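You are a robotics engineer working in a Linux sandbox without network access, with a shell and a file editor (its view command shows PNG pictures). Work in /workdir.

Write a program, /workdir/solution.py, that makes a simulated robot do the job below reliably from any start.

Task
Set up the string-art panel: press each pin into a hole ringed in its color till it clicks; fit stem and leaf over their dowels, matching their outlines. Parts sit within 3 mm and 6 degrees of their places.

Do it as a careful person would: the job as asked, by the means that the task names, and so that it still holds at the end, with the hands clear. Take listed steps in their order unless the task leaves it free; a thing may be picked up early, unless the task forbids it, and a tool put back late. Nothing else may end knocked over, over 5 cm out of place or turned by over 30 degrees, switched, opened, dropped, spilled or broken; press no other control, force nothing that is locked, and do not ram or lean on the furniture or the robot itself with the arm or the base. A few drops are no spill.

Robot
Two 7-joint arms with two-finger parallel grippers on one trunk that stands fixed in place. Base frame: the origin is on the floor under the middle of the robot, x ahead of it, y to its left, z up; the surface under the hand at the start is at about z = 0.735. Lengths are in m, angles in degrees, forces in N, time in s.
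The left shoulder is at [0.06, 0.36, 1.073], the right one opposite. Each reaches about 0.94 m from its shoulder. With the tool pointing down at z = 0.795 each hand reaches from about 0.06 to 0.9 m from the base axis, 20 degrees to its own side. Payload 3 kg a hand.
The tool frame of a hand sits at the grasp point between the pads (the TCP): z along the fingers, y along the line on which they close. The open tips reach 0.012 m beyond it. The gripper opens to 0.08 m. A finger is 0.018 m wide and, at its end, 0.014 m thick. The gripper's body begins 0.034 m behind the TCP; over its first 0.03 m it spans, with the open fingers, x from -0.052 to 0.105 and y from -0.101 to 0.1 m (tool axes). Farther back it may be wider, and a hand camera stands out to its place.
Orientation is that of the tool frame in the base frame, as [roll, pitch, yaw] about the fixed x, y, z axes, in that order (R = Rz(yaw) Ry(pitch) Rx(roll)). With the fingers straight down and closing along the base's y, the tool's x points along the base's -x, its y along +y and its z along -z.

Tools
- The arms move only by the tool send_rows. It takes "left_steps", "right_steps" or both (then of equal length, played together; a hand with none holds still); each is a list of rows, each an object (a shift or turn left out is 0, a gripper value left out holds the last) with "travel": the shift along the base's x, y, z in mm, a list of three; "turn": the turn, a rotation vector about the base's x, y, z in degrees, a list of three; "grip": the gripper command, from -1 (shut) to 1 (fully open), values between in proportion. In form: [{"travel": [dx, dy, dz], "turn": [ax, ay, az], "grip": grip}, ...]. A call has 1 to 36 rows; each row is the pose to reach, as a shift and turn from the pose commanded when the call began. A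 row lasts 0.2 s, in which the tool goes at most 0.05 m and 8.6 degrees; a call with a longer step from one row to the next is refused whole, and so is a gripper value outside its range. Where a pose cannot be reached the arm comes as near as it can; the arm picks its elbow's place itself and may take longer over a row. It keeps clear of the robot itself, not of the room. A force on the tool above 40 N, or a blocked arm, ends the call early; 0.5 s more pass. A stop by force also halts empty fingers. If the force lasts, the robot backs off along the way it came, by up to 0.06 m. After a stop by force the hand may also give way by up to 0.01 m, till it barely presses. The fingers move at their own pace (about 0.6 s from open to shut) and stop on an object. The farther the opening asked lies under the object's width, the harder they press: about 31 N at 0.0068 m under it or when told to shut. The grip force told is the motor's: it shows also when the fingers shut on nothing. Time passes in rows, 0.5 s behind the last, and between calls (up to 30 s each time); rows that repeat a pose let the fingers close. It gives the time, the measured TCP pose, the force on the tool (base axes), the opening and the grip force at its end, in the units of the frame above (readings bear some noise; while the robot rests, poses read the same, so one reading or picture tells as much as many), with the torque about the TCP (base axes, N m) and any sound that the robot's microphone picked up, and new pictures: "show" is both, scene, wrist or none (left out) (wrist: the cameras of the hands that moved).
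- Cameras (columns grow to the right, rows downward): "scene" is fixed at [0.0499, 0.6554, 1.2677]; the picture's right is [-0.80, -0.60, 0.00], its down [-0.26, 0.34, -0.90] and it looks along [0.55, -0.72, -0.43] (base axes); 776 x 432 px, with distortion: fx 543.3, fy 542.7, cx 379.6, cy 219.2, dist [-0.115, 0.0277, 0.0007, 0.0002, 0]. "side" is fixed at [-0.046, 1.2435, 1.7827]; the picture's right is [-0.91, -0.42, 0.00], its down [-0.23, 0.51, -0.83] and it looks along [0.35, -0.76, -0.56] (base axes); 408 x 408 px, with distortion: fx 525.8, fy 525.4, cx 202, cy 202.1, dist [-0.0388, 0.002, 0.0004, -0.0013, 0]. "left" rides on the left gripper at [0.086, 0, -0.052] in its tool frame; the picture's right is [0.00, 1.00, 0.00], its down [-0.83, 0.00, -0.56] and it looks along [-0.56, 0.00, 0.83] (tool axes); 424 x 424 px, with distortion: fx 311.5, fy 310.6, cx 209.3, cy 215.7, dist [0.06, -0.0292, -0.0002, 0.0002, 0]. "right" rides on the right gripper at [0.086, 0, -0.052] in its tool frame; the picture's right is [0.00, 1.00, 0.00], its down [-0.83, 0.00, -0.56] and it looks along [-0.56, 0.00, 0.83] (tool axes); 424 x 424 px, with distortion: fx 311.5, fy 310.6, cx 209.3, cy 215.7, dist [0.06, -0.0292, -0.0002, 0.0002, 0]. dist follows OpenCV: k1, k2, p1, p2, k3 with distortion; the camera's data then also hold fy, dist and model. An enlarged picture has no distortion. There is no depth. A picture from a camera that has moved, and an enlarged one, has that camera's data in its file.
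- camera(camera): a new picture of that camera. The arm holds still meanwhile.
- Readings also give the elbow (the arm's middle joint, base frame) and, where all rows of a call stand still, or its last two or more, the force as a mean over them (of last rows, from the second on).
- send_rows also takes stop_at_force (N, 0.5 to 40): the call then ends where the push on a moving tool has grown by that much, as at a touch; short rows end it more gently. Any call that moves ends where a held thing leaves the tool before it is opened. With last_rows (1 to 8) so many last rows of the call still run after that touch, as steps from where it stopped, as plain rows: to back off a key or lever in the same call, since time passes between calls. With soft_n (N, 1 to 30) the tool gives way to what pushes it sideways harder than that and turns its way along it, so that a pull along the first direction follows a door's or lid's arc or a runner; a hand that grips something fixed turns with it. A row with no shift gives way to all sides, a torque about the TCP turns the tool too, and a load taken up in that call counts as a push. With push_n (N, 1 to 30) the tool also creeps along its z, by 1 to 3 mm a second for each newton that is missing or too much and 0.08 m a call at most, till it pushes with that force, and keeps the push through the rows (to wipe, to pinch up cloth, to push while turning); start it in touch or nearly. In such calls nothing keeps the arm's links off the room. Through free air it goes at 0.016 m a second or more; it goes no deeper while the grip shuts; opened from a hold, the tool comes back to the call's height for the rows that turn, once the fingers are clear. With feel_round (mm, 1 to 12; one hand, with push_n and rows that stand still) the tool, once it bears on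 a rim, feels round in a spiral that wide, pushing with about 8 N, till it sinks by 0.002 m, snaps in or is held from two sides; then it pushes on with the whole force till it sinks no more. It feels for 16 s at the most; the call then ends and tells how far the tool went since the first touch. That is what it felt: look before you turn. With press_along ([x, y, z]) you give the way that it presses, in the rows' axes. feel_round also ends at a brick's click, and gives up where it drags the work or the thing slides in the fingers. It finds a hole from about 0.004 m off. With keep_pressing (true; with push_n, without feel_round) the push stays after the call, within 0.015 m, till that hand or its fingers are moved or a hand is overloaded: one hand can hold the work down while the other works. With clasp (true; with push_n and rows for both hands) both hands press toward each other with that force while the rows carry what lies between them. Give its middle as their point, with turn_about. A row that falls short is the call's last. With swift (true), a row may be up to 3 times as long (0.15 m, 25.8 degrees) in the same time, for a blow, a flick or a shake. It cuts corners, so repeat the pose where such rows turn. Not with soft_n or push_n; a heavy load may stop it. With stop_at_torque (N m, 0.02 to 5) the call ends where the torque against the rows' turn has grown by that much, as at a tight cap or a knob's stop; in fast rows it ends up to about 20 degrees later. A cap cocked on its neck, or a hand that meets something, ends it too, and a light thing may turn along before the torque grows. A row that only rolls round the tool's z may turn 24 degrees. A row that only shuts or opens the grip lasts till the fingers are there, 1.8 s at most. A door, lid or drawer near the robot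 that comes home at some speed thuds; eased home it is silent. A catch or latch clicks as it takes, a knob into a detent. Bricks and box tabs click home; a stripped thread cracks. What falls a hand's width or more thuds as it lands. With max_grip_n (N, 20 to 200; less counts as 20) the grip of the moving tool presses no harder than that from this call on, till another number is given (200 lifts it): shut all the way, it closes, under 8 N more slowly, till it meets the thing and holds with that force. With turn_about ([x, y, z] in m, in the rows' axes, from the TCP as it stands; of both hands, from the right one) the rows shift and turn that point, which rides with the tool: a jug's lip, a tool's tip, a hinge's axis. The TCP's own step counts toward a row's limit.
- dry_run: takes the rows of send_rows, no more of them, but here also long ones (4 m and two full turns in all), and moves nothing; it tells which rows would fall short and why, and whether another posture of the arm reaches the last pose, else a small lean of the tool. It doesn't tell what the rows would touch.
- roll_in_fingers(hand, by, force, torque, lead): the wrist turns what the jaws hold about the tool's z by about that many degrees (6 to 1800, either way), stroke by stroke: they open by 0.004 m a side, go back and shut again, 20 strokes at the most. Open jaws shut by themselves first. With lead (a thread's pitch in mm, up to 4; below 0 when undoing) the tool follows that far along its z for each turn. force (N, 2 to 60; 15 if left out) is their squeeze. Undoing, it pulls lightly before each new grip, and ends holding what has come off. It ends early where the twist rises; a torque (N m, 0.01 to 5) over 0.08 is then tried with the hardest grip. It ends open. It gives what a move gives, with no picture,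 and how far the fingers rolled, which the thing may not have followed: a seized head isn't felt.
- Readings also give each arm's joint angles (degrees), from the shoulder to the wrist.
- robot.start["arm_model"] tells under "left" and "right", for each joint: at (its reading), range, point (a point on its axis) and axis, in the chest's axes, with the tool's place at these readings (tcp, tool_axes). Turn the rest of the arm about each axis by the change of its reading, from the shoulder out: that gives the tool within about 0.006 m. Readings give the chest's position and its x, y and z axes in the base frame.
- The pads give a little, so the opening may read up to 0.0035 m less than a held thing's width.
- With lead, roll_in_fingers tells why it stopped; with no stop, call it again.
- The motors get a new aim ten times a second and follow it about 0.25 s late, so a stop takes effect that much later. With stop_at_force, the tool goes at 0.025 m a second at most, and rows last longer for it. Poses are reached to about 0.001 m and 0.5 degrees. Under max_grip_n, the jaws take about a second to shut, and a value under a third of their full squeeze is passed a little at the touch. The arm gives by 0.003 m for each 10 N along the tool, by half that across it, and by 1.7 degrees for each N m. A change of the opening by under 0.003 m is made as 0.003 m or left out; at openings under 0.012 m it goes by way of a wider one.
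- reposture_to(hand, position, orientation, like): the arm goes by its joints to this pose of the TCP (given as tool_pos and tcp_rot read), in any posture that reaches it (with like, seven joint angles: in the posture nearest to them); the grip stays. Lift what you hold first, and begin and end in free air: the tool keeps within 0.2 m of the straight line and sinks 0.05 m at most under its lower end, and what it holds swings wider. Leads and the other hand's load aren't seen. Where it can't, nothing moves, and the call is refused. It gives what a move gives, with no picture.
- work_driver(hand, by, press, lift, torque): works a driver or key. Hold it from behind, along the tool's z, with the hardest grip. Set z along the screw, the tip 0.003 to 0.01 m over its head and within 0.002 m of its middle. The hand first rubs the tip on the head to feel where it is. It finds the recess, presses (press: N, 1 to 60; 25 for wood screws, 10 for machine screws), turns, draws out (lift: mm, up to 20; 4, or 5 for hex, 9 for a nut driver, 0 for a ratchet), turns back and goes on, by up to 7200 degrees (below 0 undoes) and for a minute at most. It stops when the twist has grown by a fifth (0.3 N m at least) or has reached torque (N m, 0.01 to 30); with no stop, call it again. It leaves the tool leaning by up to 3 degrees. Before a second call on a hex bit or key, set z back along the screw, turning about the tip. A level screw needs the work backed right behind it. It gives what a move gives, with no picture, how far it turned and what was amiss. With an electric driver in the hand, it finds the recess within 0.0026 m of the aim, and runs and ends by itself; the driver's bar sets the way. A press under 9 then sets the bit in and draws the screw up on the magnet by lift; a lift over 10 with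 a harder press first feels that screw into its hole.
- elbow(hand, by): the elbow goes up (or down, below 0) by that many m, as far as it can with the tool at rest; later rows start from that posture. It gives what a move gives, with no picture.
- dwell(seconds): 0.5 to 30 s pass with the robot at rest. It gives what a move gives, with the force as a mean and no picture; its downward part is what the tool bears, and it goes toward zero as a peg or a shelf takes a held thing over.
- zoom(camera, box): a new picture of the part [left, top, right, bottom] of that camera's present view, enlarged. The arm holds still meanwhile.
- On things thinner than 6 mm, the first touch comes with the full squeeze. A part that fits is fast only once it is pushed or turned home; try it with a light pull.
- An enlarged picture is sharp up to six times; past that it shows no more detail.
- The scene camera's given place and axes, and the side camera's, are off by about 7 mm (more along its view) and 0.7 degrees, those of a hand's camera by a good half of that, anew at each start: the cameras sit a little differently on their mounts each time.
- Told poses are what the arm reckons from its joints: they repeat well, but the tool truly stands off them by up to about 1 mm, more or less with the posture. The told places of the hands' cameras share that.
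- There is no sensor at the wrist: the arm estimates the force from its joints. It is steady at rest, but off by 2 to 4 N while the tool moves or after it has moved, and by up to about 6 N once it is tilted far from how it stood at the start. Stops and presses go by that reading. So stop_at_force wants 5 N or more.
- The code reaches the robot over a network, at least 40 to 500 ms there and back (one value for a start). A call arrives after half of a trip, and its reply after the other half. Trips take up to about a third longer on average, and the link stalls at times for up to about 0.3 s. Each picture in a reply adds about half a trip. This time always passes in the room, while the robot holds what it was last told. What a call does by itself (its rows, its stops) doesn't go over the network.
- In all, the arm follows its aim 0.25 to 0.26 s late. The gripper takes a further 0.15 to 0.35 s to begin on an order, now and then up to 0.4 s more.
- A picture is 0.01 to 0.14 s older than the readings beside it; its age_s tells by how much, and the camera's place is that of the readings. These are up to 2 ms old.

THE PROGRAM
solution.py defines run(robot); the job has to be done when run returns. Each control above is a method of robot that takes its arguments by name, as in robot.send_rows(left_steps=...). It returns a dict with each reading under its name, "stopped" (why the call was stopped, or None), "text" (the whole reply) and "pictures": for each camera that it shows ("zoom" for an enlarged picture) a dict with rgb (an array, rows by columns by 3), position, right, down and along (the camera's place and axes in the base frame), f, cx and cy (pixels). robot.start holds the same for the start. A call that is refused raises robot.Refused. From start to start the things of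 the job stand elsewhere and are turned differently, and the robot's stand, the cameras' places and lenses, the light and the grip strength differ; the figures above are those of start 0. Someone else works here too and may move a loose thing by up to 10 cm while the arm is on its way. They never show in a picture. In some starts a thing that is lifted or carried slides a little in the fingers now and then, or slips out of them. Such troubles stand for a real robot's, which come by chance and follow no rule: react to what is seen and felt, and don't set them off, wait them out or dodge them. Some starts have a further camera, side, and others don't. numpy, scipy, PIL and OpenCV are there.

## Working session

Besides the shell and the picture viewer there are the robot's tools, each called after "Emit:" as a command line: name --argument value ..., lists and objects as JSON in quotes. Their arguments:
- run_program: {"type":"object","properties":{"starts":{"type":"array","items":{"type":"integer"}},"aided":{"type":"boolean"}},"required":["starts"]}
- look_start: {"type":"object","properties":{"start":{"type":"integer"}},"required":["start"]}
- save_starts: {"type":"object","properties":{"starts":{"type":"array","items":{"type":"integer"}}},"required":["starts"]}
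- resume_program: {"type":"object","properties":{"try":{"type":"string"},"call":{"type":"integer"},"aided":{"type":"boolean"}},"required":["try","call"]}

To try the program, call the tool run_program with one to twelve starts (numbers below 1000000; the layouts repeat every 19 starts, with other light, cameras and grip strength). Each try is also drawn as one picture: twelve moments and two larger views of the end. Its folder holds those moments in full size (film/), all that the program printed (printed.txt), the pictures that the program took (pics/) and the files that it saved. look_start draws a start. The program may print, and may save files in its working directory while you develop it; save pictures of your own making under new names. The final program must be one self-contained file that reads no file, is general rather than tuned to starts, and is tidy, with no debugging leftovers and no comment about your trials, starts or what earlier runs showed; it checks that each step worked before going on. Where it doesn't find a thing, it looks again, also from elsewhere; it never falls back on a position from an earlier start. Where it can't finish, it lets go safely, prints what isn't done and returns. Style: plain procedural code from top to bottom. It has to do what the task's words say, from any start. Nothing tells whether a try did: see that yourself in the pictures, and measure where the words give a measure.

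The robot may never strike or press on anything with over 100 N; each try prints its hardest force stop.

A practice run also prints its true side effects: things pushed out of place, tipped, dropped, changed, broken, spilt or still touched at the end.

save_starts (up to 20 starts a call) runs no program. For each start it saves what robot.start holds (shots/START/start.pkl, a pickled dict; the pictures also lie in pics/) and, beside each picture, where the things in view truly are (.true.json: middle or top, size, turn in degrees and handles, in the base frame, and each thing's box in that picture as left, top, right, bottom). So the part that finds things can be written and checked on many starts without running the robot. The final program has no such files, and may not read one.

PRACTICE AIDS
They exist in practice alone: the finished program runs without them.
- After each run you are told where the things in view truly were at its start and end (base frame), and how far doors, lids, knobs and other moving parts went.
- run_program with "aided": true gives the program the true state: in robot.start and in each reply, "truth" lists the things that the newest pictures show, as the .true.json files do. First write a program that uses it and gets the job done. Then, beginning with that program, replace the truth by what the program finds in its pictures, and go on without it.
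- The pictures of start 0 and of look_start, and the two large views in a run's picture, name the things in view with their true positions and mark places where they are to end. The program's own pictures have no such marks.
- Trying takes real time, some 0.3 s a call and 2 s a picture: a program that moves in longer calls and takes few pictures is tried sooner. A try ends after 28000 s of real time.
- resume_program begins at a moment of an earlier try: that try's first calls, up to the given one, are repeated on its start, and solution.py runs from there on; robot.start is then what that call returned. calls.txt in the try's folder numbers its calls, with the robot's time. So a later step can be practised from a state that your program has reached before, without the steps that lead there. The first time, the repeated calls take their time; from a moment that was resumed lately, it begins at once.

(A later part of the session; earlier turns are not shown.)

Emit:
run_program --starts '[100,101,102,103,104,105,106,107,108,109]'

```text
start 100: the program ran to its end; ended at 850 s after 537 calls; force stops 0; side effects: none; picture: runs/022_start100/film.png
truly, at the start (base frame, m): string-art panel middle [0.574, -0.131, 0.749], turned -90.0 degrees; stem cutout middle [0.637, -0.318, 0.741], turned -97.0 degrees; leaf cutout middle [0.418, -0.291, 0.741], turned 66.0 degrees; string pin middle [0.497, -0.282, 0.741], turned -146.0 degrees; string pin middle [0.407, 0.069, 0.741], turned 167.0 degrees; string pin middle [0.429, -0.088, 0.741], turned -106.0 degrees; string pin middle [0.381, 0.015, 0.741], turned -135.0 degrees; string pin middle [0.494, 0.006, 0.741], turned -75.0 degrees; string pin middle [0.441, -0.148, 0.741], turned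 134.0 degrees; string pin middle [0.403, -0.153, 0.741], turned -138.0 degrees; string pin middle [0.429, -0.031, 0.741], turned 160.0 degrees; string pin middle [0.697, 0.1, 0.741], turned -63.0 degrees; string pin middle [0.719, -0.043, 0.741], turned 169.0 degrees; pin holder middle [0.548, 0.09, 0.745], turned -90.0 degrees; floss pack middle [0.553, 0.202, 0.743], turned 7.0 degrees; nail tin middle [0.458, 0.2, 0.743], turned -6.0 degrees
truly, at the end (base frame, m): string-art panel middle [0.576, -0.132, 0.749], turned -91.0 degrees; stem cutout middle [0.642, -0.132, 0.759], turned -91.0 degrees; leaf cutout middle [0.646, -0.183, 0.759], turned 114.0 degrees; string pin middle [0.601, -0.156, 0.758], turned -119.0 degrees; string pin middle [0.514, -0.193, 0.758], turned 50.0 degrees; string pin middle [0.581, -0.07, 0.758], turned -141.0 degrees; string pin middle [0.601, -0.109, 0.758], turned -141.0 degrees; string pin middle [0.515, -0.07, 0.758], turned 38.0 degrees; string pin middle [0.548, -0.056, 0.758], turned 60.0 degrees; string pin middle [0.547, -0.208, 0.757], turned -143.0 degrees; string pin middle [0.58, -0.193, 0.759], turned -141.0 degrees; string pin middle [0.494, -0.155, 0.758], turned -153.0 degrees; string pin middle [0.495, -0.108, 0.758], turned -141.0 degrees; kit box left side middle [0.455, 0.443, 0.736], turned to -0.0 degrees (shut 90.0, open 0.0); kit box left front ear middle [0.455, 0.341, 0.736], turned to -0.0 degrees (shut 90.0, open 0.0); kit box middle [0.558, 0.443, 0.736], turned 0.0 degrees
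truly, parts that move: kit box left side turns from 90 (shut) to 0 (open) degrees: -0 at the start, -0 to -0 on the way, -0 at the end; kit box left front ear turns from 90 (shut) to 0 (open) degrees: -0 at the start, -0 to -0 on the way, -0 at the end; kit box inner wall turns from 90 (shut) to 0 (open) degrees: -0 at the start, -0 to -0 on the way, -0 at the end
The panel is set up.

start 101: the program ran to its end; ended at 999 s after 581 calls; force stops 0; side effects: none; picture: runs/022_start101/film.png
truly, at the start (base frame, m): string-art panel middle [0.508, -0.1, 0.749], turned -93.0 degrees; stem cutout middle [0.356, -0.273, 0.741], turned -87.0 degrees; leaf cutout middle [0.532, -0.282, 0.741], turned -23.0 degrees; string pin middle [0.485, 0.153, 0.741], turned -63.0 degrees; string pin middle [0.405, 0.148, 0.741], turned -136.0 degrees; string pin middle [0.36, -0.132, 0.741], turned 105.0 degrees; string pin middle [0.337, 0.163, 0.741], turned -171.0 degrees; string pin middle [0.65, -0.179, 0.741], turned 164.0 degrees; string pin middle [0.367, 0.072, 0.741], turned 172.0 degrees; string pin middle [0.67, 0.012, 0.741], turned -139.0 degrees; string pin middle [0.348, 0.017, 0.741], turned 155.0 degrees; string pin middle [0.625, -0.281, 0.741], turned -42.0 degrees; string pin middle [0.333, -0.07, 0.741], turned 172.0 degrees; pumpkin plaque middle [0.604, 0.201, 0.743], turned -10.0 degrees; floss pack middle [0.503, 0.202, 0.743], turned 7.0 degrees; kit box right front ear middle [0.611, 0.341, 0.736], turned to -0.0 degrees (shut 90.0, open 0.0)
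truly, at the end (base frame, m): string-art panel middle [0.506, -0.101, 0.749], turned -91.0 degrees; stem cutout middle [0.573, -0.101, 0.759], turned -91.0 degrees; leaf cutout middle [0.576, -0.151, 0.759], turned -66.0 degrees; string pin middle [0.446, -0.039, 0.758], turned 21.0 degrees; string pin middle [0.479, -0.024, 0.758], turned -118.0 degrees; string pin middle [0.477, -0.177, 0.758], turned 56.0 degrees; string pin middle [0.532, -0.078, 0.758], turned 64.0 degrees; string pin middle [0.425, -0.123, 0.757], turned -149.0 degrees; string pin middle [0.425, -0.076, 0.758], turned -139.0 degrees; string pin middle [0.512, -0.039, 0.758], turned -130.0 degrees; string pin middle [0.445, -0.162, 0.758], turned -146.0 degrees; string pin middle [0.531, -0.125, 0.758], turned 41.0 degrees; string pin middle [0.51, -0.162, 0.758], turned 63.0 degrees; kit box middle [0.508, 0.443, 0.736], turned 0.0 degrees; kit box left side middle [0.405, 0.443, 0.736], turned to -0.0 degrees (shut 90.0, open 0.0); kit box front wall middle [0.508, 0.34, 0.736], turned to -0.0 degrees (shut 90.0, open 0.0)
truly, parts that move: kit box right front ear turns from 90 (shut) to 0 (open) degrees: -0 at the start, -0 to -0 on the way, -0 at the end; kit box front wall turns from 90 (shut) to 0 (open) degrees: -0 at the start, -0 to -0 on the way, -0 at the end; kit box left front ear turns from 90 (shut) to 0 (open) degrees: -0 at the start, -0 to -0 on the way, -0 at the end; kit box left side turns from 90 (shut) to 0 (open) degrees: -0 at the start, -0 to -0 on the way, -0 at the end
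The panel is set up.

start 102: the program ran to its end; ended at 1127 s after 682 calls; force stops 0; side effects: none; picture: runs/022_start102/film.png
truly, at the start (base frame, m): string-art panel middle [0.468, -0.09, 0.749], turned -90.0 degrees; stem cutout middle [0.501, -0.314, 0.741], turned 5.0 degrees; leaf cutout middle [0.376, -0.303, 0.741], turned 53.0 degrees; string pin middle [0.315, -0.145, 0.741], turned -151.0 degrees; string pin middle [0.287, 0.034, 0.741], turned -174.0 degrees; string pin middle [0.61, -0.188, 0.741], turned -110.0 degrees; string pin middle [0.601, 0.043, 0.741], turned 43.0 degrees; string pin middle [0.463, 0.15, 0.741], turned 61.0 degrees; string pin middle [0.611, -0.037, 0.741], turned 121.0 degrees; string pin middle [0.593, 0.075, 0.741], turned 91.0 degrees; string pin middle [0.473, -0.249, 0.741], turned -92.0 degrees; string pin middle [0.292, 0.146, 0.741], turned 139.0 degrees; string pin middle [0.319, -0.037, 0.741], turned -141.0 degrees; pumpkin plaque middle [0.554, 0.201, 0.743], turned -10.0 degrees; floss pack middle [0.453, 0.202, 0.743], turned 7.0 degrees; kit box inner wall middle [0.458, 0.281, 0.736], turned to -0.0 degrees (shut 90.0, open 0.0)
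truly, at the end (base frame, m): string-art panel middle [0.471, -0.094, 0.749], turned -90.0 degrees; stem cutout middle [0.537, -0.093, 0.759], turned -90.0 degrees; leaf cutout middle [0.541, -0.144, 0.759], turned -64.0 degrees; string pin middle [0.443, -0.17, 0.758], turned -141.0 degrees; string pin middle [0.41, -0.155, 0.757], turned -95.0 degrees; string pin middle [0.496, -0.117, 0.758], turned -119.0 degrees; string pin middle [0.496, -0.07, 0.758], turned 37.0 degrees; string pin middle [0.389, -0.117, 0.758], turned 62.0 degrees; string pin middle [0.442, -0.018, 0.758], turned 51.0 degrees; string pin middle [0.475, -0.032, 0.758], turned 38.0 degrees; string pin middle [0.476, -0.155, 0.757], turned -139.0 degrees; string pin middle [0.41, -0.032, 0.758], turned -148.0 degrees; string pin middle [0.389, -0.07, 0.758], turned -166.0 degrees; kit box middle [0.458, 0.443, 0.736], turned 0.0 degrees; kit box front wall middle [0.458, 0.34, 0.736], turned to -0.0 degrees (shut 90.0, open 0.0); kit box wall top middle [0.458, 0.31, 0.736], turned to -0.0 degrees (shut 90.0, open 0.0)
truly, parts that move: kit box inner wall turns from 90 (shut) to 0 (open) degrees: -0 at the start, -0 to -0 on the way, -0 at the end; kit box front wall turns from 90 (shut) to 0 (open) degrees: -0 at the start, -0 to -0 on the way, -0 at the end; kit box wall top turns from 90 (shut) to 0 (open) degrees: -0 at the start, -0 to -0 on the way, -0 at the end; kit box right front ear turns from 90 (shut) to 0 (open) degrees: -0 at the start, -0 to -0 on the way, -0 at the end
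Setback: the white part has slipped out of the fingers
Setback: the orange part has slipped out of the fingers
Setback: the white part doesn't show under the hand
The panel is set up.

start 103: the program ran to its end; ended at 1249 s after 639 calls; force stops 0; side effects: none; picture: runs/022_start103/film.png
truly, at the start (base frame, m): string-art panel middle [0.568, -0.09, 0.749], turned -90.0 degrees; stem cutout middle [0.673, -0.275, 0.741], turned -137.0 degrees; leaf cutout middle [0.498, -0.298, 0.741], turned 34.0 degrees; string pin middle [0.727, -0.052, 0.741], turned 107.0 degrees; string pin middle [0.437, -0.067, 0.741], turned -179.0 degrees; string pin middle [0.405, 0.002, 0.741], turned -134.0 degrees; string pin middle [0.431, 0.152, 0.741], turned 131.0 degrees; string pin middle [0.757, 0.085, 0.741], turned -60.0 degrees; string pin middle [0.391, 0.079, 0.741], turned -81.0 degrees; string pin middle [0.392, -0.037, 0.741], turned 133.0 degrees; string pin middle [0.701, -0.174, 0.741], turned 116.0 degrees; string pin middle [0.432, -0.242, 0.741], turned 67.0 degrees; string pin middle [0.383, 0.129, 0.741], turned -69.0 degrees; kit box inner wall middle [0.558, 0.281, 0.736], turned to -0.0 degrees (shut 90.0, open 0.0); kit box wall top middle [0.558, 0.31, 0.736], turned to -0.0 degrees (shut 90.0, open 0.0); pumpkin plaque middle [0.654, 0.201, 0.743], turned -10.0 degrees
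truly, at the end (base frame, m): string-art panel middle [0.575, -0.087, 0.749], turned -88.0 degrees; stem cutout middle [0.642, -0.084, 0.759], turned -88.0 degrees; leaf cutout middle [0.647, -0.134, 0.759], turned -63.0 degrees; string pin middle [0.512, -0.028, 0.758], turned 61.0 degrees; string pin middle [0.516, -0.151, 0.758], turned 62.0 degrees; string pin middle [0.601, -0.109, 0.758], turned -116.0 degrees; string pin middle [0.493, -0.066, 0.758], turned 54.0 degrees; string pin middle [0.578, -0.025, 0.758], turned -118.0 degrees; string pin middle [0.544, -0.012, 0.758], turned 31.0 degrees; string pin middle [0.55, -0.164, 0.758], turned 51.0 degrees; string pin middle [0.582, -0.148, 0.758], turned -156.0 degrees; string pin middle [0.495, -0.113, 0.758], turned 63.0 degrees; string pin middle [0.6, -0.063, 0.758], turned 41.0 degrees; kit box left side middle [0.455, 0.443, 0.736], turned to -0.0 degrees (shut 90.0, open 0.0); kit box left front ear middle [0.455, 0.341, 0.736], turned to -0.0 degrees (shut 90.0, open 0.0); kit box middle [0.558, 0.443, 0.736], turned 0.0 degrees
truly, parts that move: kit box inner wall turns from 90 (shut) to 0 (open) degrees: -0 at the start, -0 to -0 on the way, -0 at the end; kit box wall top turns from 90 (shut) to 0 (open) degrees: -0 at the start, -0 to -0 on the way, -0 at the end; kit box left side turns from 90 (shut) to 0 (open) degrees: -0 at the start, -0 to -0 on the way, -0 at the end; kit box left front ear turns from 90 (shut) to 0 (open) degrees: -0 at the start, -0 to -0 on the way, -0 at the end
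The panel is set up.

start 104: the program ran to its end; ended at 1103 s after 686 calls; force stops 0; side effects: none; picture: runs/022_start104/film.png
truly, at the start (base frame, m): string-art panel middle [0.568, -0.09, 0.749], turned -90.0 degrees; stem cutout middle [0.467, -0.264, 0.741], turned 84.0 degrees; leaf cutout middle [0.413, -0.339, 0.741], turned 27.0 degrees; string pin middle [0.398, -0.117, 0.741], turned 75.0 degrees; string pin middle [0.418, -0.185, 0.741], turned -120.0 degrees; string pin middle [0.616, 0.041, 0.741], turned -139.0 degrees; string pin middle [0.393, -0.013, 0.741], turned 168.0 degrees; string pin middle [0.713, -0.113, 0.741], turned -41.0 degrees; string pin middle [0.441, 0.076, 0.741], turned 48.0 degrees; string pin middle [0.524, 0.154, 0.741], turned 146.0 degrees; string pin middle [0.705, 0.025, 0.741], turned -49.0 degrees; string pin middle [0.397, 0.036, 0.741], turned -57.0 degrees; string pin middle [0.393, 0.136, 0.741], turned -4.0 degrees; floss pack middle [0.553, 0.202, 0.743], turned 7.0 degrees; pumpkin plaque middle [0.654, 0.201, 0.743], turned -10.0 degrees; kit box inner wall middle [0.558, 0.281, 0.736], turned to -0.0 degrees (shut 90.0, open 0.0)
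truly, at the end (base frame, m): string-art panel middle [0.575, -0.093, 0.749], turned -90.0 degrees; stem cutout middle [0.642, -0.092, 0.759], turned -90.0 degrees; leaf cutout middle [0.645, -0.143, 0.759], turned 115.0 degrees; string pin middle [0.493, -0.116, 0.758], turned 7.0 degrees; string pin middle [0.579, -0.154, 0.758], turned -146.0 degrees; string pin middle [0.514, -0.031, 0.757], turned 112.0 degrees; string pin middle [0.514, -0.154, 0.758], turned 61.0 degrees; string pin middle [0.546, -0.168, 0.758], turned 38.0 degrees; string pin middle [0.493, -0.069, 0.757], turned 38.0 degrees; string pin middle [0.58, -0.031, 0.758], turned -154.0 degrees; string pin middle [0.547, -0.016, 0.758], turned -130.0 degrees; string pin middle [0.6, -0.116, 0.757], turned 22.0 degrees; string pin middle [0.6, -0.069, 0.758], turned 46.0 degrees; kit box left side middle [0.455, 0.443, 0.736], turned to -0.0 degrees (shut 90.0, open 0.0); kit box left front ear middle [0.455, 0.341, 0.736], turned to -0.0 degrees (shut 90.0, open 0.0); kit box middle [0.558, 0.443, 0.736], turned 0.0 degrees
truly, parts that move: kit box inner wall turns from 90 (shut) to 0 (open) degrees: -0 at the start, -0 to -0 on the way, -0 at the end; kit box left side turns from 90 (shut) to 0 (open) degrees: -0 at the start, -0 to -0 on the way, -0 at the end; kit box left front ear turns from 90 (shut) to 0 (open) degrees: -0 at the start, -0 to -0 on the way, -0 at the end
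Setback: the orange part has slipped out of the fingers
Setback: the orange part has slipped out of the fingers
Setback: the orange part has slipped out of the fingers
The panel is set up.

start 105: the program ran to its end; ended at 1280 s after 684 calls; force stops 0; side effects: none; picture: runs/022_start105/film.png
truly, at the start (base frame, m): string-art panel middle [0.668, -0.14, 0.749], turned -90.0 degrees; stem cutout middle [0.73, -0.313, 0.741], turned -31.0 degrees; leaf cutout middle [0.644, -0.32, 0.741], turned 129.0 degrees; string pin middle [0.513, -0.162, 0.741], turned 154.0 degrees; string pin middle [0.573, -0.298, 0.741], turned -85.0 degrees; string pin middle [0.5, -0.066, 0.741], turned -131.0 degrees; string pin middle [0.485, 0.077, 0.741], turned -173.0 degrees; string pin middle [0.817, 0.043, 0.741], turned -140.0 degrees; string pin middle [0.529, 0.021, 0.741], turned -142.0 degrees; string pin middle [0.531, -0.213, 0.741], turned -56.0 degrees; string pin middle [0.675, -0.014, 0.741], turned -124.0 degrees; string pin middle [0.809, -0.16, 0.741], turned -123.0 degrees; string pin middle [0.803, -0.248, 0.741], turned -67.0 degrees; nail tin middle [0.558, 0.15, 0.743], turned -6.0 degrees; pin holder middle [0.648, 0.04, 0.745], turned -90.0 degrees; floss pack middle [0.653, 0.152, 0.743], turned 7.0 degrees
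truly, at the end (base frame, m): string-art panel middle [0.676, -0.144, 0.749], turned -91.0 degrees; stem cutout middle [0.742, -0.144, 0.759], turned -91.0 degrees; leaf cutout middle [0.746, -0.195, 0.759], turned 114.0 degrees; string pin middle [0.647, -0.219, 0.758], turned 43.0 degrees; string pin middle [0.68, -0.205, 0.758], turned -120.0 degrees; string pin middle [0.701, -0.168, 0.758], turned -142.0 degrees; string pin middle [0.702, -0.121, 0.757], turned 50.0 degrees; string pin middle [0.682, -0.082, 0.758], turned -122.0 degrees; string pin middle [0.649, -0.067, 0.758], turned 147.0 degrees; string pin middle [0.594, -0.166, 0.757], turned 38.0 degrees; string pin middle [0.595, -0.119, 0.758], turned -131.0 degrees; string pin middle [0.616, -0.081, 0.758], turned -107.0 degrees; string pin middle [0.614, -0.204, 0.757], turned 37.0 degrees; kit box left side middle [0.555, 0.393, 0.736], turned to -0.0 degrees (shut 90.0, open 0.0); kit box left back ear middle [0.555, 0.496, 0.736], turned to 0.0 degrees (shut 90.0, open 0.0); kit box left front ear middle [0.555, 0.291, 0.736], turned to -0.0 degrees (shut 90.0, open 0.0)
truly, parts that move: kit box left side turns from 90 (shut) to 0 (open) degrees: -0 at the start, -0 to -0 on the way, -0 at the end; kit box left back ear turns from 90 (shut) to 0 (open) degrees: 0 at the start, 0 to 0 on the way, 0 at the end; kit box left front ear turns from 90 (shut) to 0 (open) degrees: -0 at the start, -0 to -0 on the way, -0 at the end; kit box inner wall turns from 90 (shut) to 0 (open) degrees: -0 at the start, -0 to -0 on the way, -0 at the end; kit box wall top turns from 90 (shut) to 0 (open) degrees: -0 at the start, -0 to -0 on the way, -0 at the end
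Setback: the orange part has slipped out of the fingers
Setback: the white part has slipped out of the fingers
The panel is set up.

start 106: the program ran to its end; ended at 1250 s after 707 calls; force stops 0; side effects: none; picture: runs/022_start106/film.png
truly, at the start (base frame, m): string-art panel middle [0.689, -0.127, 0.749], turned -99.0 degrees; stem cutout middle [0.711, -0.322, 0.741], turned -58.0 degrees; leaf cutout middle [0.775, -0.319, 0.741], turned -85.0 degrees; string pin middle [0.655, 0.142, 0.742], turned -75.0 degrees; string pin middle [0.534, -0.048, 0.741], turned -176.0 degrees; string pin middle [0.488, 0.014, 0.741], turned 143.0 degrees; string pin middle [0.625, 0.033, 0.741], turned 178.0 degrees; string pin middle [0.799, 0.03, 0.741], turned -175.0 degrees; string pin middle [0.486, 0.111, 0.741], turned 120.0 degrees; string pin middle [0.496, -0.109, 0.741], turned 82.0 degrees; string pin middle [0.83, 0.143, 0.741], turned 124.0 degrees; string pin middle [0.585, 0.157, 0.741], turned 133.0 degrees; string pin middle [0.801, 0.101, 0.741], turned 9.0 degrees; nail tin middle [0.558, 0.2, 0.743], turned -6.0 degrees; floss pack middle [0.653, 0.202, 0.743], turned 7.0 degrees; kit box left front ear middle [0.555, 0.341, 0.736], turned to -0.0 degrees (shut 90.0, open 0.0)
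truly, at the end (base frame, m): string-art panel middle [0.701, -0.121, 0.749], turned -100.0 degrees; stem cutout middle [0.766, -0.131, 0.759], turned -100.0 degrees; leaf cutout middle [0.761, -0.182, 0.759], turned 105.0 degrees; string pin middle [0.651, -0.05, 0.759], turned -9.0 degrees; string pin middle [0.695, -0.183, 0.758], turned -144.0 degrees; string pin middle [0.66, -0.191, 0.758], turned -163.0 degrees; string pin middle [0.63, -0.171, 0.758], turned 60.0 degrees; string pin middle [0.716, -0.061, 0.758], turned 61.0 degrees; string pin middle [0.73, -0.102, 0.758], turned 81.0 degrees; string pin middle [0.722, -0.149, 0.758], turned 49.0 degrees; string pin middle [0.625, -0.084, 0.758], turned -171.0 degrees; string pin middle [0.617, -0.13, 0.758], turned 37.0 degrees; string pin middle [0.686, -0.042, 0.758], turned 76.0 degrees; kit box left side middle [0.555, 0.443, 0.736], turned to -0.0 degrees (shut 90.0, open 0.0); kit box left front ear middle [0.555, 0.341, 0.736], turned to -0.0 degrees (shut 90.0, open 0.0); kit box left back ear middle [0.555, 0.546, 0.736], turned to 0.0 degrees (shut 90.0, open 0.0)
truly, parts that move: kit box left front ear turns from 90 (shut) to 0 (open) degrees: -0 at the start, -0 to -0 on the way, -0 at the end; kit box left side turns from 90 (shut) to 0 (open) degrees: -0 at the start, -0 to -0 on the way, -0 at the end; kit box left back ear turns from 90 (shut) to 0 (open) degrees: 0 at the start, 0 to 0 on the way, 0 at the end
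Setback: the white part has slipped out of the fingers
Setback: the orange part has slipped out of the fingers
Setback: the white part has slipped out of the fingers
The panel is set up.

start 107: the program ran to its end; ended at 1181 s after 644 calls; force stops 0; side effects: none; picture: runs/022_start107/film.png
truly, at the start (base frame, m): string-art panel middle [0.567, -0.178, 0.749], turned -1.0 degrees; stem cutout middle [0.375, -0.404, 0.741], turned -177.0 degrees; leaf cutout middle [0.535, -0.376, 0.741], turned -22.0 degrees; string pin middle [0.331, -0.066, 0.741], turned -110.0 degrees; string pin middle [0.448, -0.334, 0.741], turned 145.0 degrees; string pin middle [0.425, -0.265, 0.741], turned -136.0 degrees; string pin middle [0.36, -0.214, 0.741], turned -88.0 degrees; string pin middle [0.346, -0.133, 0.741], turned 80.0 degrees; string pin middle [0.417, -0.143, 0.741], turned -72.0 degrees; string pin middle [0.389, -0.279, 0.741], turned 147.0 degrees; string pin middle [0.677, -0.019, 0.741], turned -29.0 degrees; string pin middle [0.364, 0.006, 0.741], turned -162.0 degrees; string pin middle [0.413, -0.075, 0.741], turned -140.0 degrees; pin holder middle [0.498, -0.01, 0.745], turned -90.0 degrees; pumpkin plaque middle [0.604, 0.101, 0.743], turned -10.0 degrees; floss pack middle [0.503, 0.102, 0.743], turned 7.0 degrees
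truly, at the end (base frame, m): string-art panel middle [0.564, -0.178, 0.749], turned -1.0 degrees; stem cutout middle [0.564, -0.111, 0.759], turned -1.0 degrees; leaf cutout middle [0.614, -0.109, 0.759], turned 25.0 degrees; string pin middle [0.587, -0.26, 0.758], turned -142.0 degrees; string pin middle [0.488, -0.206, 0.757], turned 60.0 degrees; string pin middle [0.588, -0.153, 0.758], turned -141.0 degrees; string pin middle [0.625, -0.174, 0.758], turned -141.0 degrees; string pin middle [0.64, -0.207, 0.758], turned 62.0 degrees; string pin middle [0.54, -0.259, 0.758], turned 39.0 degrees; string pin middle [0.502, -0.239, 0.758], turned 54.0 degrees; string pin middle [0.625, -0.24, 0.758], turned -118.0 degrees; string pin middle [0.502, -0.173, 0.757], turned 62.0 degrees; string pin middle [0.541, -0.153, 0.758], turned 167.0 degrees; kit box back wall middle [0.508, 0.447, 0.736], turned to -0.0 degrees (shut 90.0, open 0.0); kit box middle [0.508, 0.343, 0.736], turned 0.0 degrees; kit box left side middle [0.405, 0.343, 0.736], turned to -0.0 degrees (shut 90.0, open 0.0)
truly, parts that move: kit box right side turns from 90 (shut) to 0 (open) degrees: -0 at the start, -0 to -0 on the way, -0 at the end; kit box front wall turns from 90 (shut) to 0 (open) degrees: -0 at the start, -0 to -0 on the way, -0 at the end; kit box inner wall turns from 90 (shut) to 0 (open) degrees: -0 at the start, -0 to -0 on the way, -0 at the end; kit box wall top turns from 90 (shut) to 0 (open) degrees: -0 at the start, -0 to -0 on the way, -0 at the end; kit box right front ear turns from 90 (shut) to 0 (open) degrees: -0 at the start, -0 to -0 on the way, -0 at the end; kit box right back ear turns from 90 (shut) to 0 (open) degrees: 0 at the start, 0 to 0 on the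 way, 0 at the end; kit box left side turns from 90 (shut) to 0 (open) degrees: -0 at the start, -0 to -0 on the way, -0 at the end; kit box back wall turns from 90 (shut) to 0 (open) degrees: -0 at the start, -0 to -0 on the way, -0 at the end
Setback: the stem has not stayed on its dowels
The panel is set up.

start 108: the program ran to its end; ended at 944 s after 562 calls; force stops 0; side effects: none; picture: runs/022_start108/film.png
truly, at the start (base frame, m): string-art panel middle [0.568, -0.14, 0.749], turned -90.0 degrees; stem cutout middle [0.442, -0.308, 0.741], turned 95.0 degrees; leaf cutout middle [0.506, -0.422, 0.741], turned -131.0 degrees; string pin middle [0.399, -0.12, 0.741], turned -67.0 degrees; string pin middle [0.561, -0.336, 0.741], turned 90.0 degrees; string pin middle [0.421, -0.04, 0.741], turned -113.0 degrees; string pin middle [0.68, 0.099, 0.741], turned 170.0 degrees; string pin middle [0.383, 0.068, 0.741], turned -79.0 degrees; string pin middle [0.618, -0.296, 0.741], turned -33.0 degrees; string pin middle [0.684, -0.008, 0.741], turned 53.0 degrees; string pin middle [0.422, -0.177, 0.741], turned -110.0 degrees; string pin middle [0.373, -0.02, 0.741], turned -139.0 degrees; string pin middle [0.387, 0.023, 0.741], turned -158.0 degrees; floss pack middle [0.553, 0.152, 0.743], turned 7.0 degrees; kit box inner wall middle [0.558, 0.231, 0.736], turned to -0.0 degrees (shut 90.0, open 0.0); kit box wall top middle [0.558, 0.26, 0.736], turned to -0.0 degrees (shut 90.0, open 0.0)
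truly, at the end (base frame, m): string-art panel middle [0.571, -0.147, 0.749], turned -92.0 degrees; stem cutout middle [0.638, -0.148, 0.759], turned -92.0 degrees; leaf cutout middle [0.639, -0.199, 0.759], turned 113.0 degrees; string pin middle [0.489, -0.168, 0.758], turned 37.0 degrees; string pin middle [0.49, -0.121, 0.758], turned 59.0 degrees; string pin middle [0.54, -0.222, 0.758], turned -145.0 degrees; string pin middle [0.597, -0.124, 0.758], turned -123.0 degrees; string pin middle [0.577, -0.085, 0.758], turned 33.0 degrees; string pin middle [0.508, -0.206, 0.758], turned 32.0 degrees; string pin middle [0.512, -0.083, 0.758], turned 61.0 degrees; string pin middle [0.574, -0.208, 0.758], turned -127.0 degrees; string pin middle [0.595, -0.171, 0.758], turned -119.0 degrees; string pin middle [0.545, -0.07, 0.758], turned -119.0 degrees; kit box left side middle [0.455, 0.393, 0.736], turned to -0.0 degrees (shut 90.0, open 0.0); kit box middle [0.558, 0.393, 0.736], turned 0.0 degrees; kit box left front ear middle [0.455, 0.291, 0.736], turned to -0.0 degrees (shut 90.0, open 0.0)
truly, parts that move: kit box inner wall turns from 90 (shut) to 0 (open) degrees: -0 at the start, -0 to -0 on the way, -0 at the end; kit box wall top turns from 90 (shut) to 0 (open) degrees: -0 at the start, -0 to -0 on the way, -0 at the end; kit box left side turns from 90 (shut) to 0 (open) degrees: -0 at the start, -0 to -0 on the way, -0 at the end; kit box left front ear turns from 90 (shut) to 0 (open) degrees: -0 at the start, -0 to -0 on the way, -0 at the end; kit box right front ear turns from 90 (shut) to 0 (open) degrees: -0 at the start, -0 to -0 on the way, -0 at the end
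The panel is set up.

start 109: the program ran to its end; ended at 1156 s after 621 calls; force stops 0; side effects: none; picture: runs/022_start109/film.png
truly, at the start (base frame, m): string-art panel middle [0.668, -0.09, 0.749], turned -90.0 degrees; stem cutout middle [0.758, -0.275, 0.741], turned 101.0 degrees; leaf cutout middle [0.799, -0.372, 0.741], turned -108.0 degrees; string pin middle [0.53, 0.018, 0.741], turned 63.0 degrees; string pin middle [0.617, 0.155, 0.741], turned -81.0 degrees; string pin middle [0.705, 0.15, 0.742], turned -18.0 degrees; string pin middle [0.54, 0.09, 0.741], turned 133.0 degrees; string pin middle [0.826, 0.024, 0.741], turned 17.0 degrees; string pin middle [0.811, -0.192, 0.741], turned 22.0 degrees; string pin middle [0.817, -0.026, 0.741], turned -15.0 degrees; string pin middle [0.551, -0.237, 0.741], turned 139.0 degrees; string pin middle [0.499, 0.08, 0.741], turned -105.0 degrees; string pin middle [0.506, -0.074, 0.741], turned -65.0 degrees; floss pack middle [0.653, 0.202, 0.743], turned 7.0 degrees; nail tin middle [0.558, 0.2, 0.743], turned -6.0 degrees; pin holder middle [0.648, 0.09, 0.745], turned -90.0 degrees
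truly, at the end (base frame, m): string-art panel middle [0.669, -0.089, 0.749], turned -90.0 degrees; stem cutout middle [0.736, -0.088, 0.759], turned -89.0 degrees; leaf cutout middle [0.739, -0.139, 0.759], turned 115.0 degrees; string pin middle [0.641, -0.166, 0.758], turned 54.0 degrees; string pin middle [0.694, -0.066, 0.758], turned 39.0 degrees; string pin middle [0.673, -0.028, 0.758], turned -107.0 degrees; string pin middle [0.587, -0.066, 0.758], turned 61.0 degrees; string pin middle [0.607, -0.028, 0.758], turned -128.0 degrees; string pin middle [0.64, -0.014, 0.758], turned 39.0 degrees; string pin middle [0.588, -0.113, 0.758], turned -119.0 degrees; string pin middle [0.674, -0.151, 0.758], turned -152.0 degrees; string pin middle [0.694, -0.113, 0.758], turned -140.0 degrees; string pin middle [0.608, -0.151, 0.758], turned 39.0 degrees; kit box left side middle [0.555, 0.443, 0.736], turned to -0.0 degrees (shut 90.0, open 0.0); kit box left front ear middle [0.555, 0.341, 0.736], turned to -0.0 degrees (shut 90.0, open 0.0); kit box left back ear middle [0.555, 0.546, 0.736], turned to 0.0 degrees (shut 90.0, open 0.0)
truly, parts that move: kit box left side turns from 90 (shut) to 0 (open) degrees: -0 at the start, -0 to -0 on the way, -0 at the end; kit box left front ear turns from 90 (shut) to 0 (open) degrees: -0 at the start, -0 to -0 on the way, -0 at the end; kit box left back ear turns from 90 (shut) to 0 (open) degrees: 0 at the start, 0 to 0 on the way, 0 at the end
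Setback: the orange part has slipped out of the fingers
The panel is set up.
```

View /workdir/runs/022_start107/film.png

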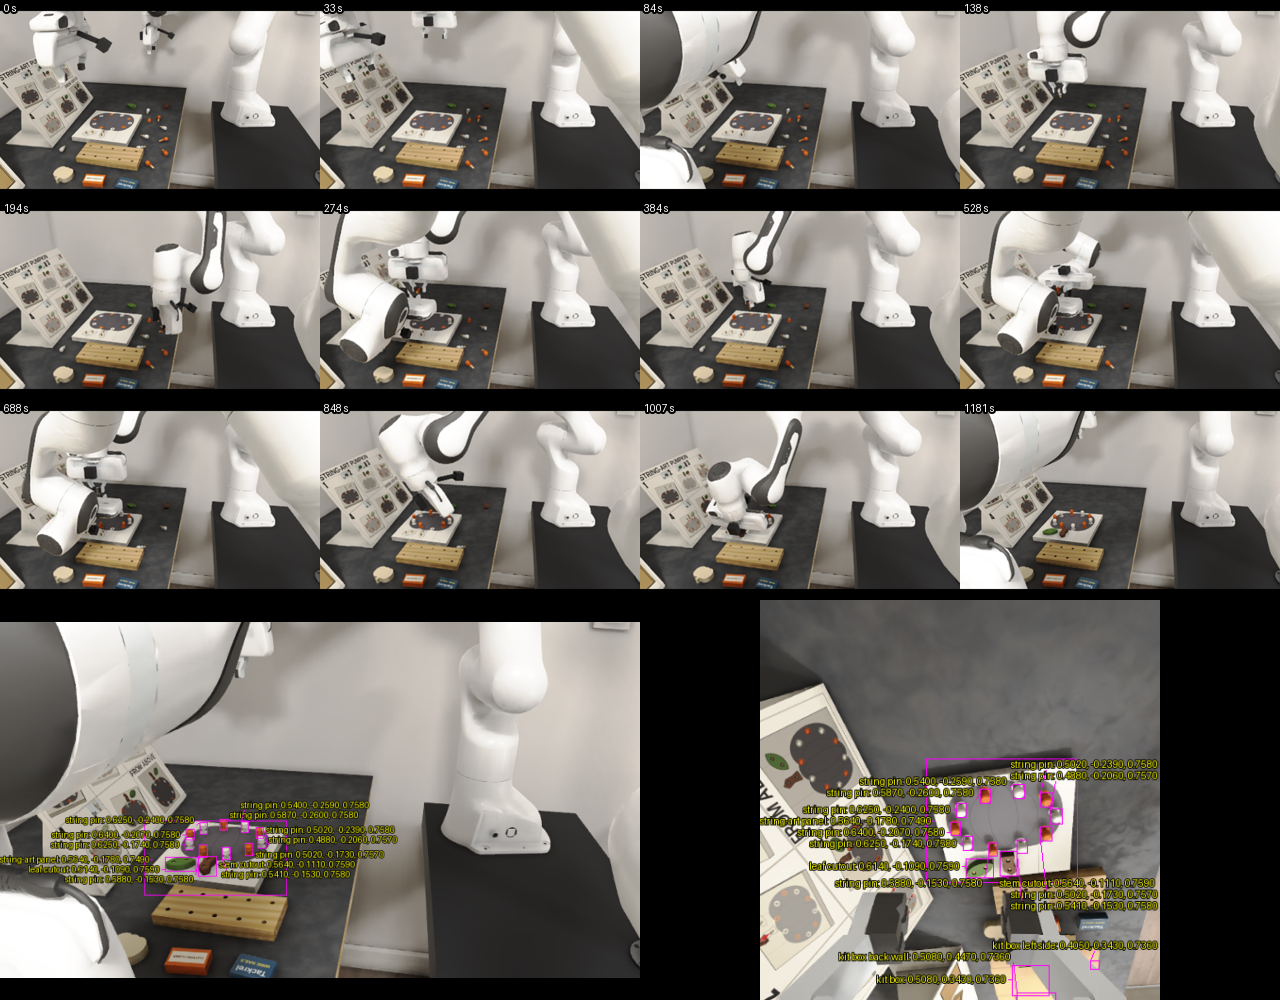

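```bash
cd /workdir/runs/022_start107 && ls . film && ls pics | tail -50 && cat printed.txt && tail -130 calls.txt | cut -c1-220
```

```text
.:
calls.txt
film
film.png
pics
printed.txt
solution.py

film:
00_0s.png
01_33s.png
02_84s.png
03_138s.png
04_194s.png
05_274s.png
06_384s.png
07_528s.png
08_688s.png
09_848s.png
10_1007s.png
11_1181s.png
597_zoom.json
597_zoom.png
601_zoom.json
601_zoom.png
608_zoom.json
608_zoom.png
609_zoom.json
609_zoom.png
620_zoom.json
620_zoom.png
623_zoom.json
623_zoom.png
625_zoom.json
625_zoom.png
627_zoom.json
627_zoom.png
629_zoom.json
629_zoom.png
634_zoom.json
634_zoom.png
636_zoom.json
636_zoom.png
638_zoom.json
638_zoom.png
640_zoom.json
640_zoom.png
645_zoom.json
645_zoom.png
647_zoom.json
647_zoom.png
651_zoom.json
651_zoom.png
657_zoom.json
657_zoom.png
658_zoom.json
658_zoom.png
671_zoom.json
671_zoom.png
673_zoom.json
673_zoom.png
675_zoom.json
675_zoom.png
680_zoom.json
680_zoom.png
686_zoom.json
686_zoom.png
687_zoom.json
687_zoom.png
701_zoom.json
701_zoom.png
Setback: the stem has not stayed on its dowels
The panel is set up.
515 920.5 s send_rows
516 921.6 s send_rows
517 922.8 s send_rows
518 924.0 s send_rows
519 925.2 s send_rows
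520 926.4 s send_rows
521 927.5 s send_rows
522 928.9 s send_rows
523 930.3 s send_rows
524 932.1 s send_rows
525 933.6 s send_rows
526 934.8 s send_rows
527 936.2 s send_rows
528 937.9 s send_rows
529 939.0 s send_rows
530 940.2 s send_rows
531 941.4 s send_rows
532 942.6 s send_rows
533 945.9 s send_rows
534 947.1 s send_rows
535 948.2 s send_rows
536 949.6 s send_rows
537 951.0 s send_rows
538 953.0 s send_rows
539 953.2 s zoom
540 956.6 s send_rows
541 958.0 s reposture_to
542 958.3 s zoom
543 960.5 s send_rows
544 964.8 s send_rows
545 966.6 s send_rows
546 966.9 s zoom
547 969.2 s send_rows
548 970.8 s send_rows
549 972.4 s send_rows
550 973.5 s send_rows
551 977.0 s send_rows
552 980.1 s send_rows
553 980.4 s zoom
554 980.8 s zoom
555 984.2 s send_rows
556 985.4 s send_rows
557 987.3 s send_rows
558 989.2 s send_rows
559 1007.1 s send_rows
560 1008.3 s send_rows
561 1010.1 s send_rows
562 1011.9 s send_rows
563 1013.1 s send_rows
564 1013.3 s zoom
565 1015.5 s send_rows
566 1019.1 s send_rows
567 1019.4 s zoom
568 1021.9 s send_rows
569 1022.2 s zoom
570 1024.5 s send_rows
571 1024.7 s zoom
572 1027.2 s send_rows
573 1027.5 s zoom
574 1031.7 s send_rows
575 1033.5 s send_rows
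576 1037.0 s send_rows
577 1041.2 s send_rows
578 1041.5 s zoom
579 1044.0 s send_rows
580 1044.2 s zoom
581 1046.5 s send_rows
582 1046.8 s zoom
583 1049.3 s send_rows
584 1049.5 s zoom
585 1083.8 s send_rows
586 1085.1 s reposture_to
587 1089.2 s send_rows
588 1089.6 s zoom
589 1093.2 s send_rows
590 1093.4 s zoom
591 1098.4 s send_rows
592 1101.3 s send_rows
593 1102.9 s send_rows
594 1103.2 s zoom
595 1105.5 s send_rows
596 1107.1 s send_rows
597 1108.5 s send_rows
598 1109.7 s send_rows
599 1111.0 s send_rows
600 1111.3 s zoom
601 1111.7 s zoom
602 1114.8 s send_rows
603 1116.0 s send_rows
604 1118.0 s send_rows
605 1120.3 s send_rows
606 1121.5 s send_rows
607 1122.8 s send_rows
608 1124.0 s send_rows
609 1125.2 s send_rows
610 1126.3 s send_rows
611 1127.9 s send_rows
612 1129.4 s send_rows
613 1131.2 s send_rows
614 1131.5 s zoom
615 1134.3 s send_rows
616 1134.5 s zoom
617 1137.3 s send_rows
618 1137.6 s zoom
619 1139.6 s send_rows
620 1142.9 s send_rows
621 1144.6 s send_rows
622 1144.9 s zoom
623 1147.2 s send_rows
624 1148.8 s send_rows
625 1150.4 s send_rows
626 1151.6 s send_rows
627 1155.3 s send_rows
628 1155.6 s zoom
629 1156.0 s zoom
630 1159.0 s send_rows
631 1160.2 s send_rows
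632 1162.2 s send_rows
633 1164.6 s send_rows
634 1165.8 s send_rows
635 1166.9 s send_rows
636 1168.1 s send_rows
637 1169.4 s send_rows
638 1170.6 s send_rows
639 1171.8 s send_rows
640 1173.4 s send_rows
641 1174.9 s send_rows
642 1176.8 s send_rows
643 1177.0 s zoom
644 1180.5 s send_rows
```

```bash
cd /workdir/runs/022_start107 && python3 -c "
from PIL import Image, ImageDraw
import glob
ns=[597,601,608,609,620,645,647,651,657,658,671,701]
W=400
im=Image.new('RGB',(W*4,W*3))
for i,n in enumerate(ns):
    p=Image.open(f'pics/{n}_zoom.png').convert('RGB').resize((W,W))
    ImageDraw.Draw(p).text((4,4),str(n),fill=(255,255,0))
    im.paste(p,((i%4)*W,(i//4)*W))
im.save('/tmp/s107.png')
"
```

```text
(no output)
```

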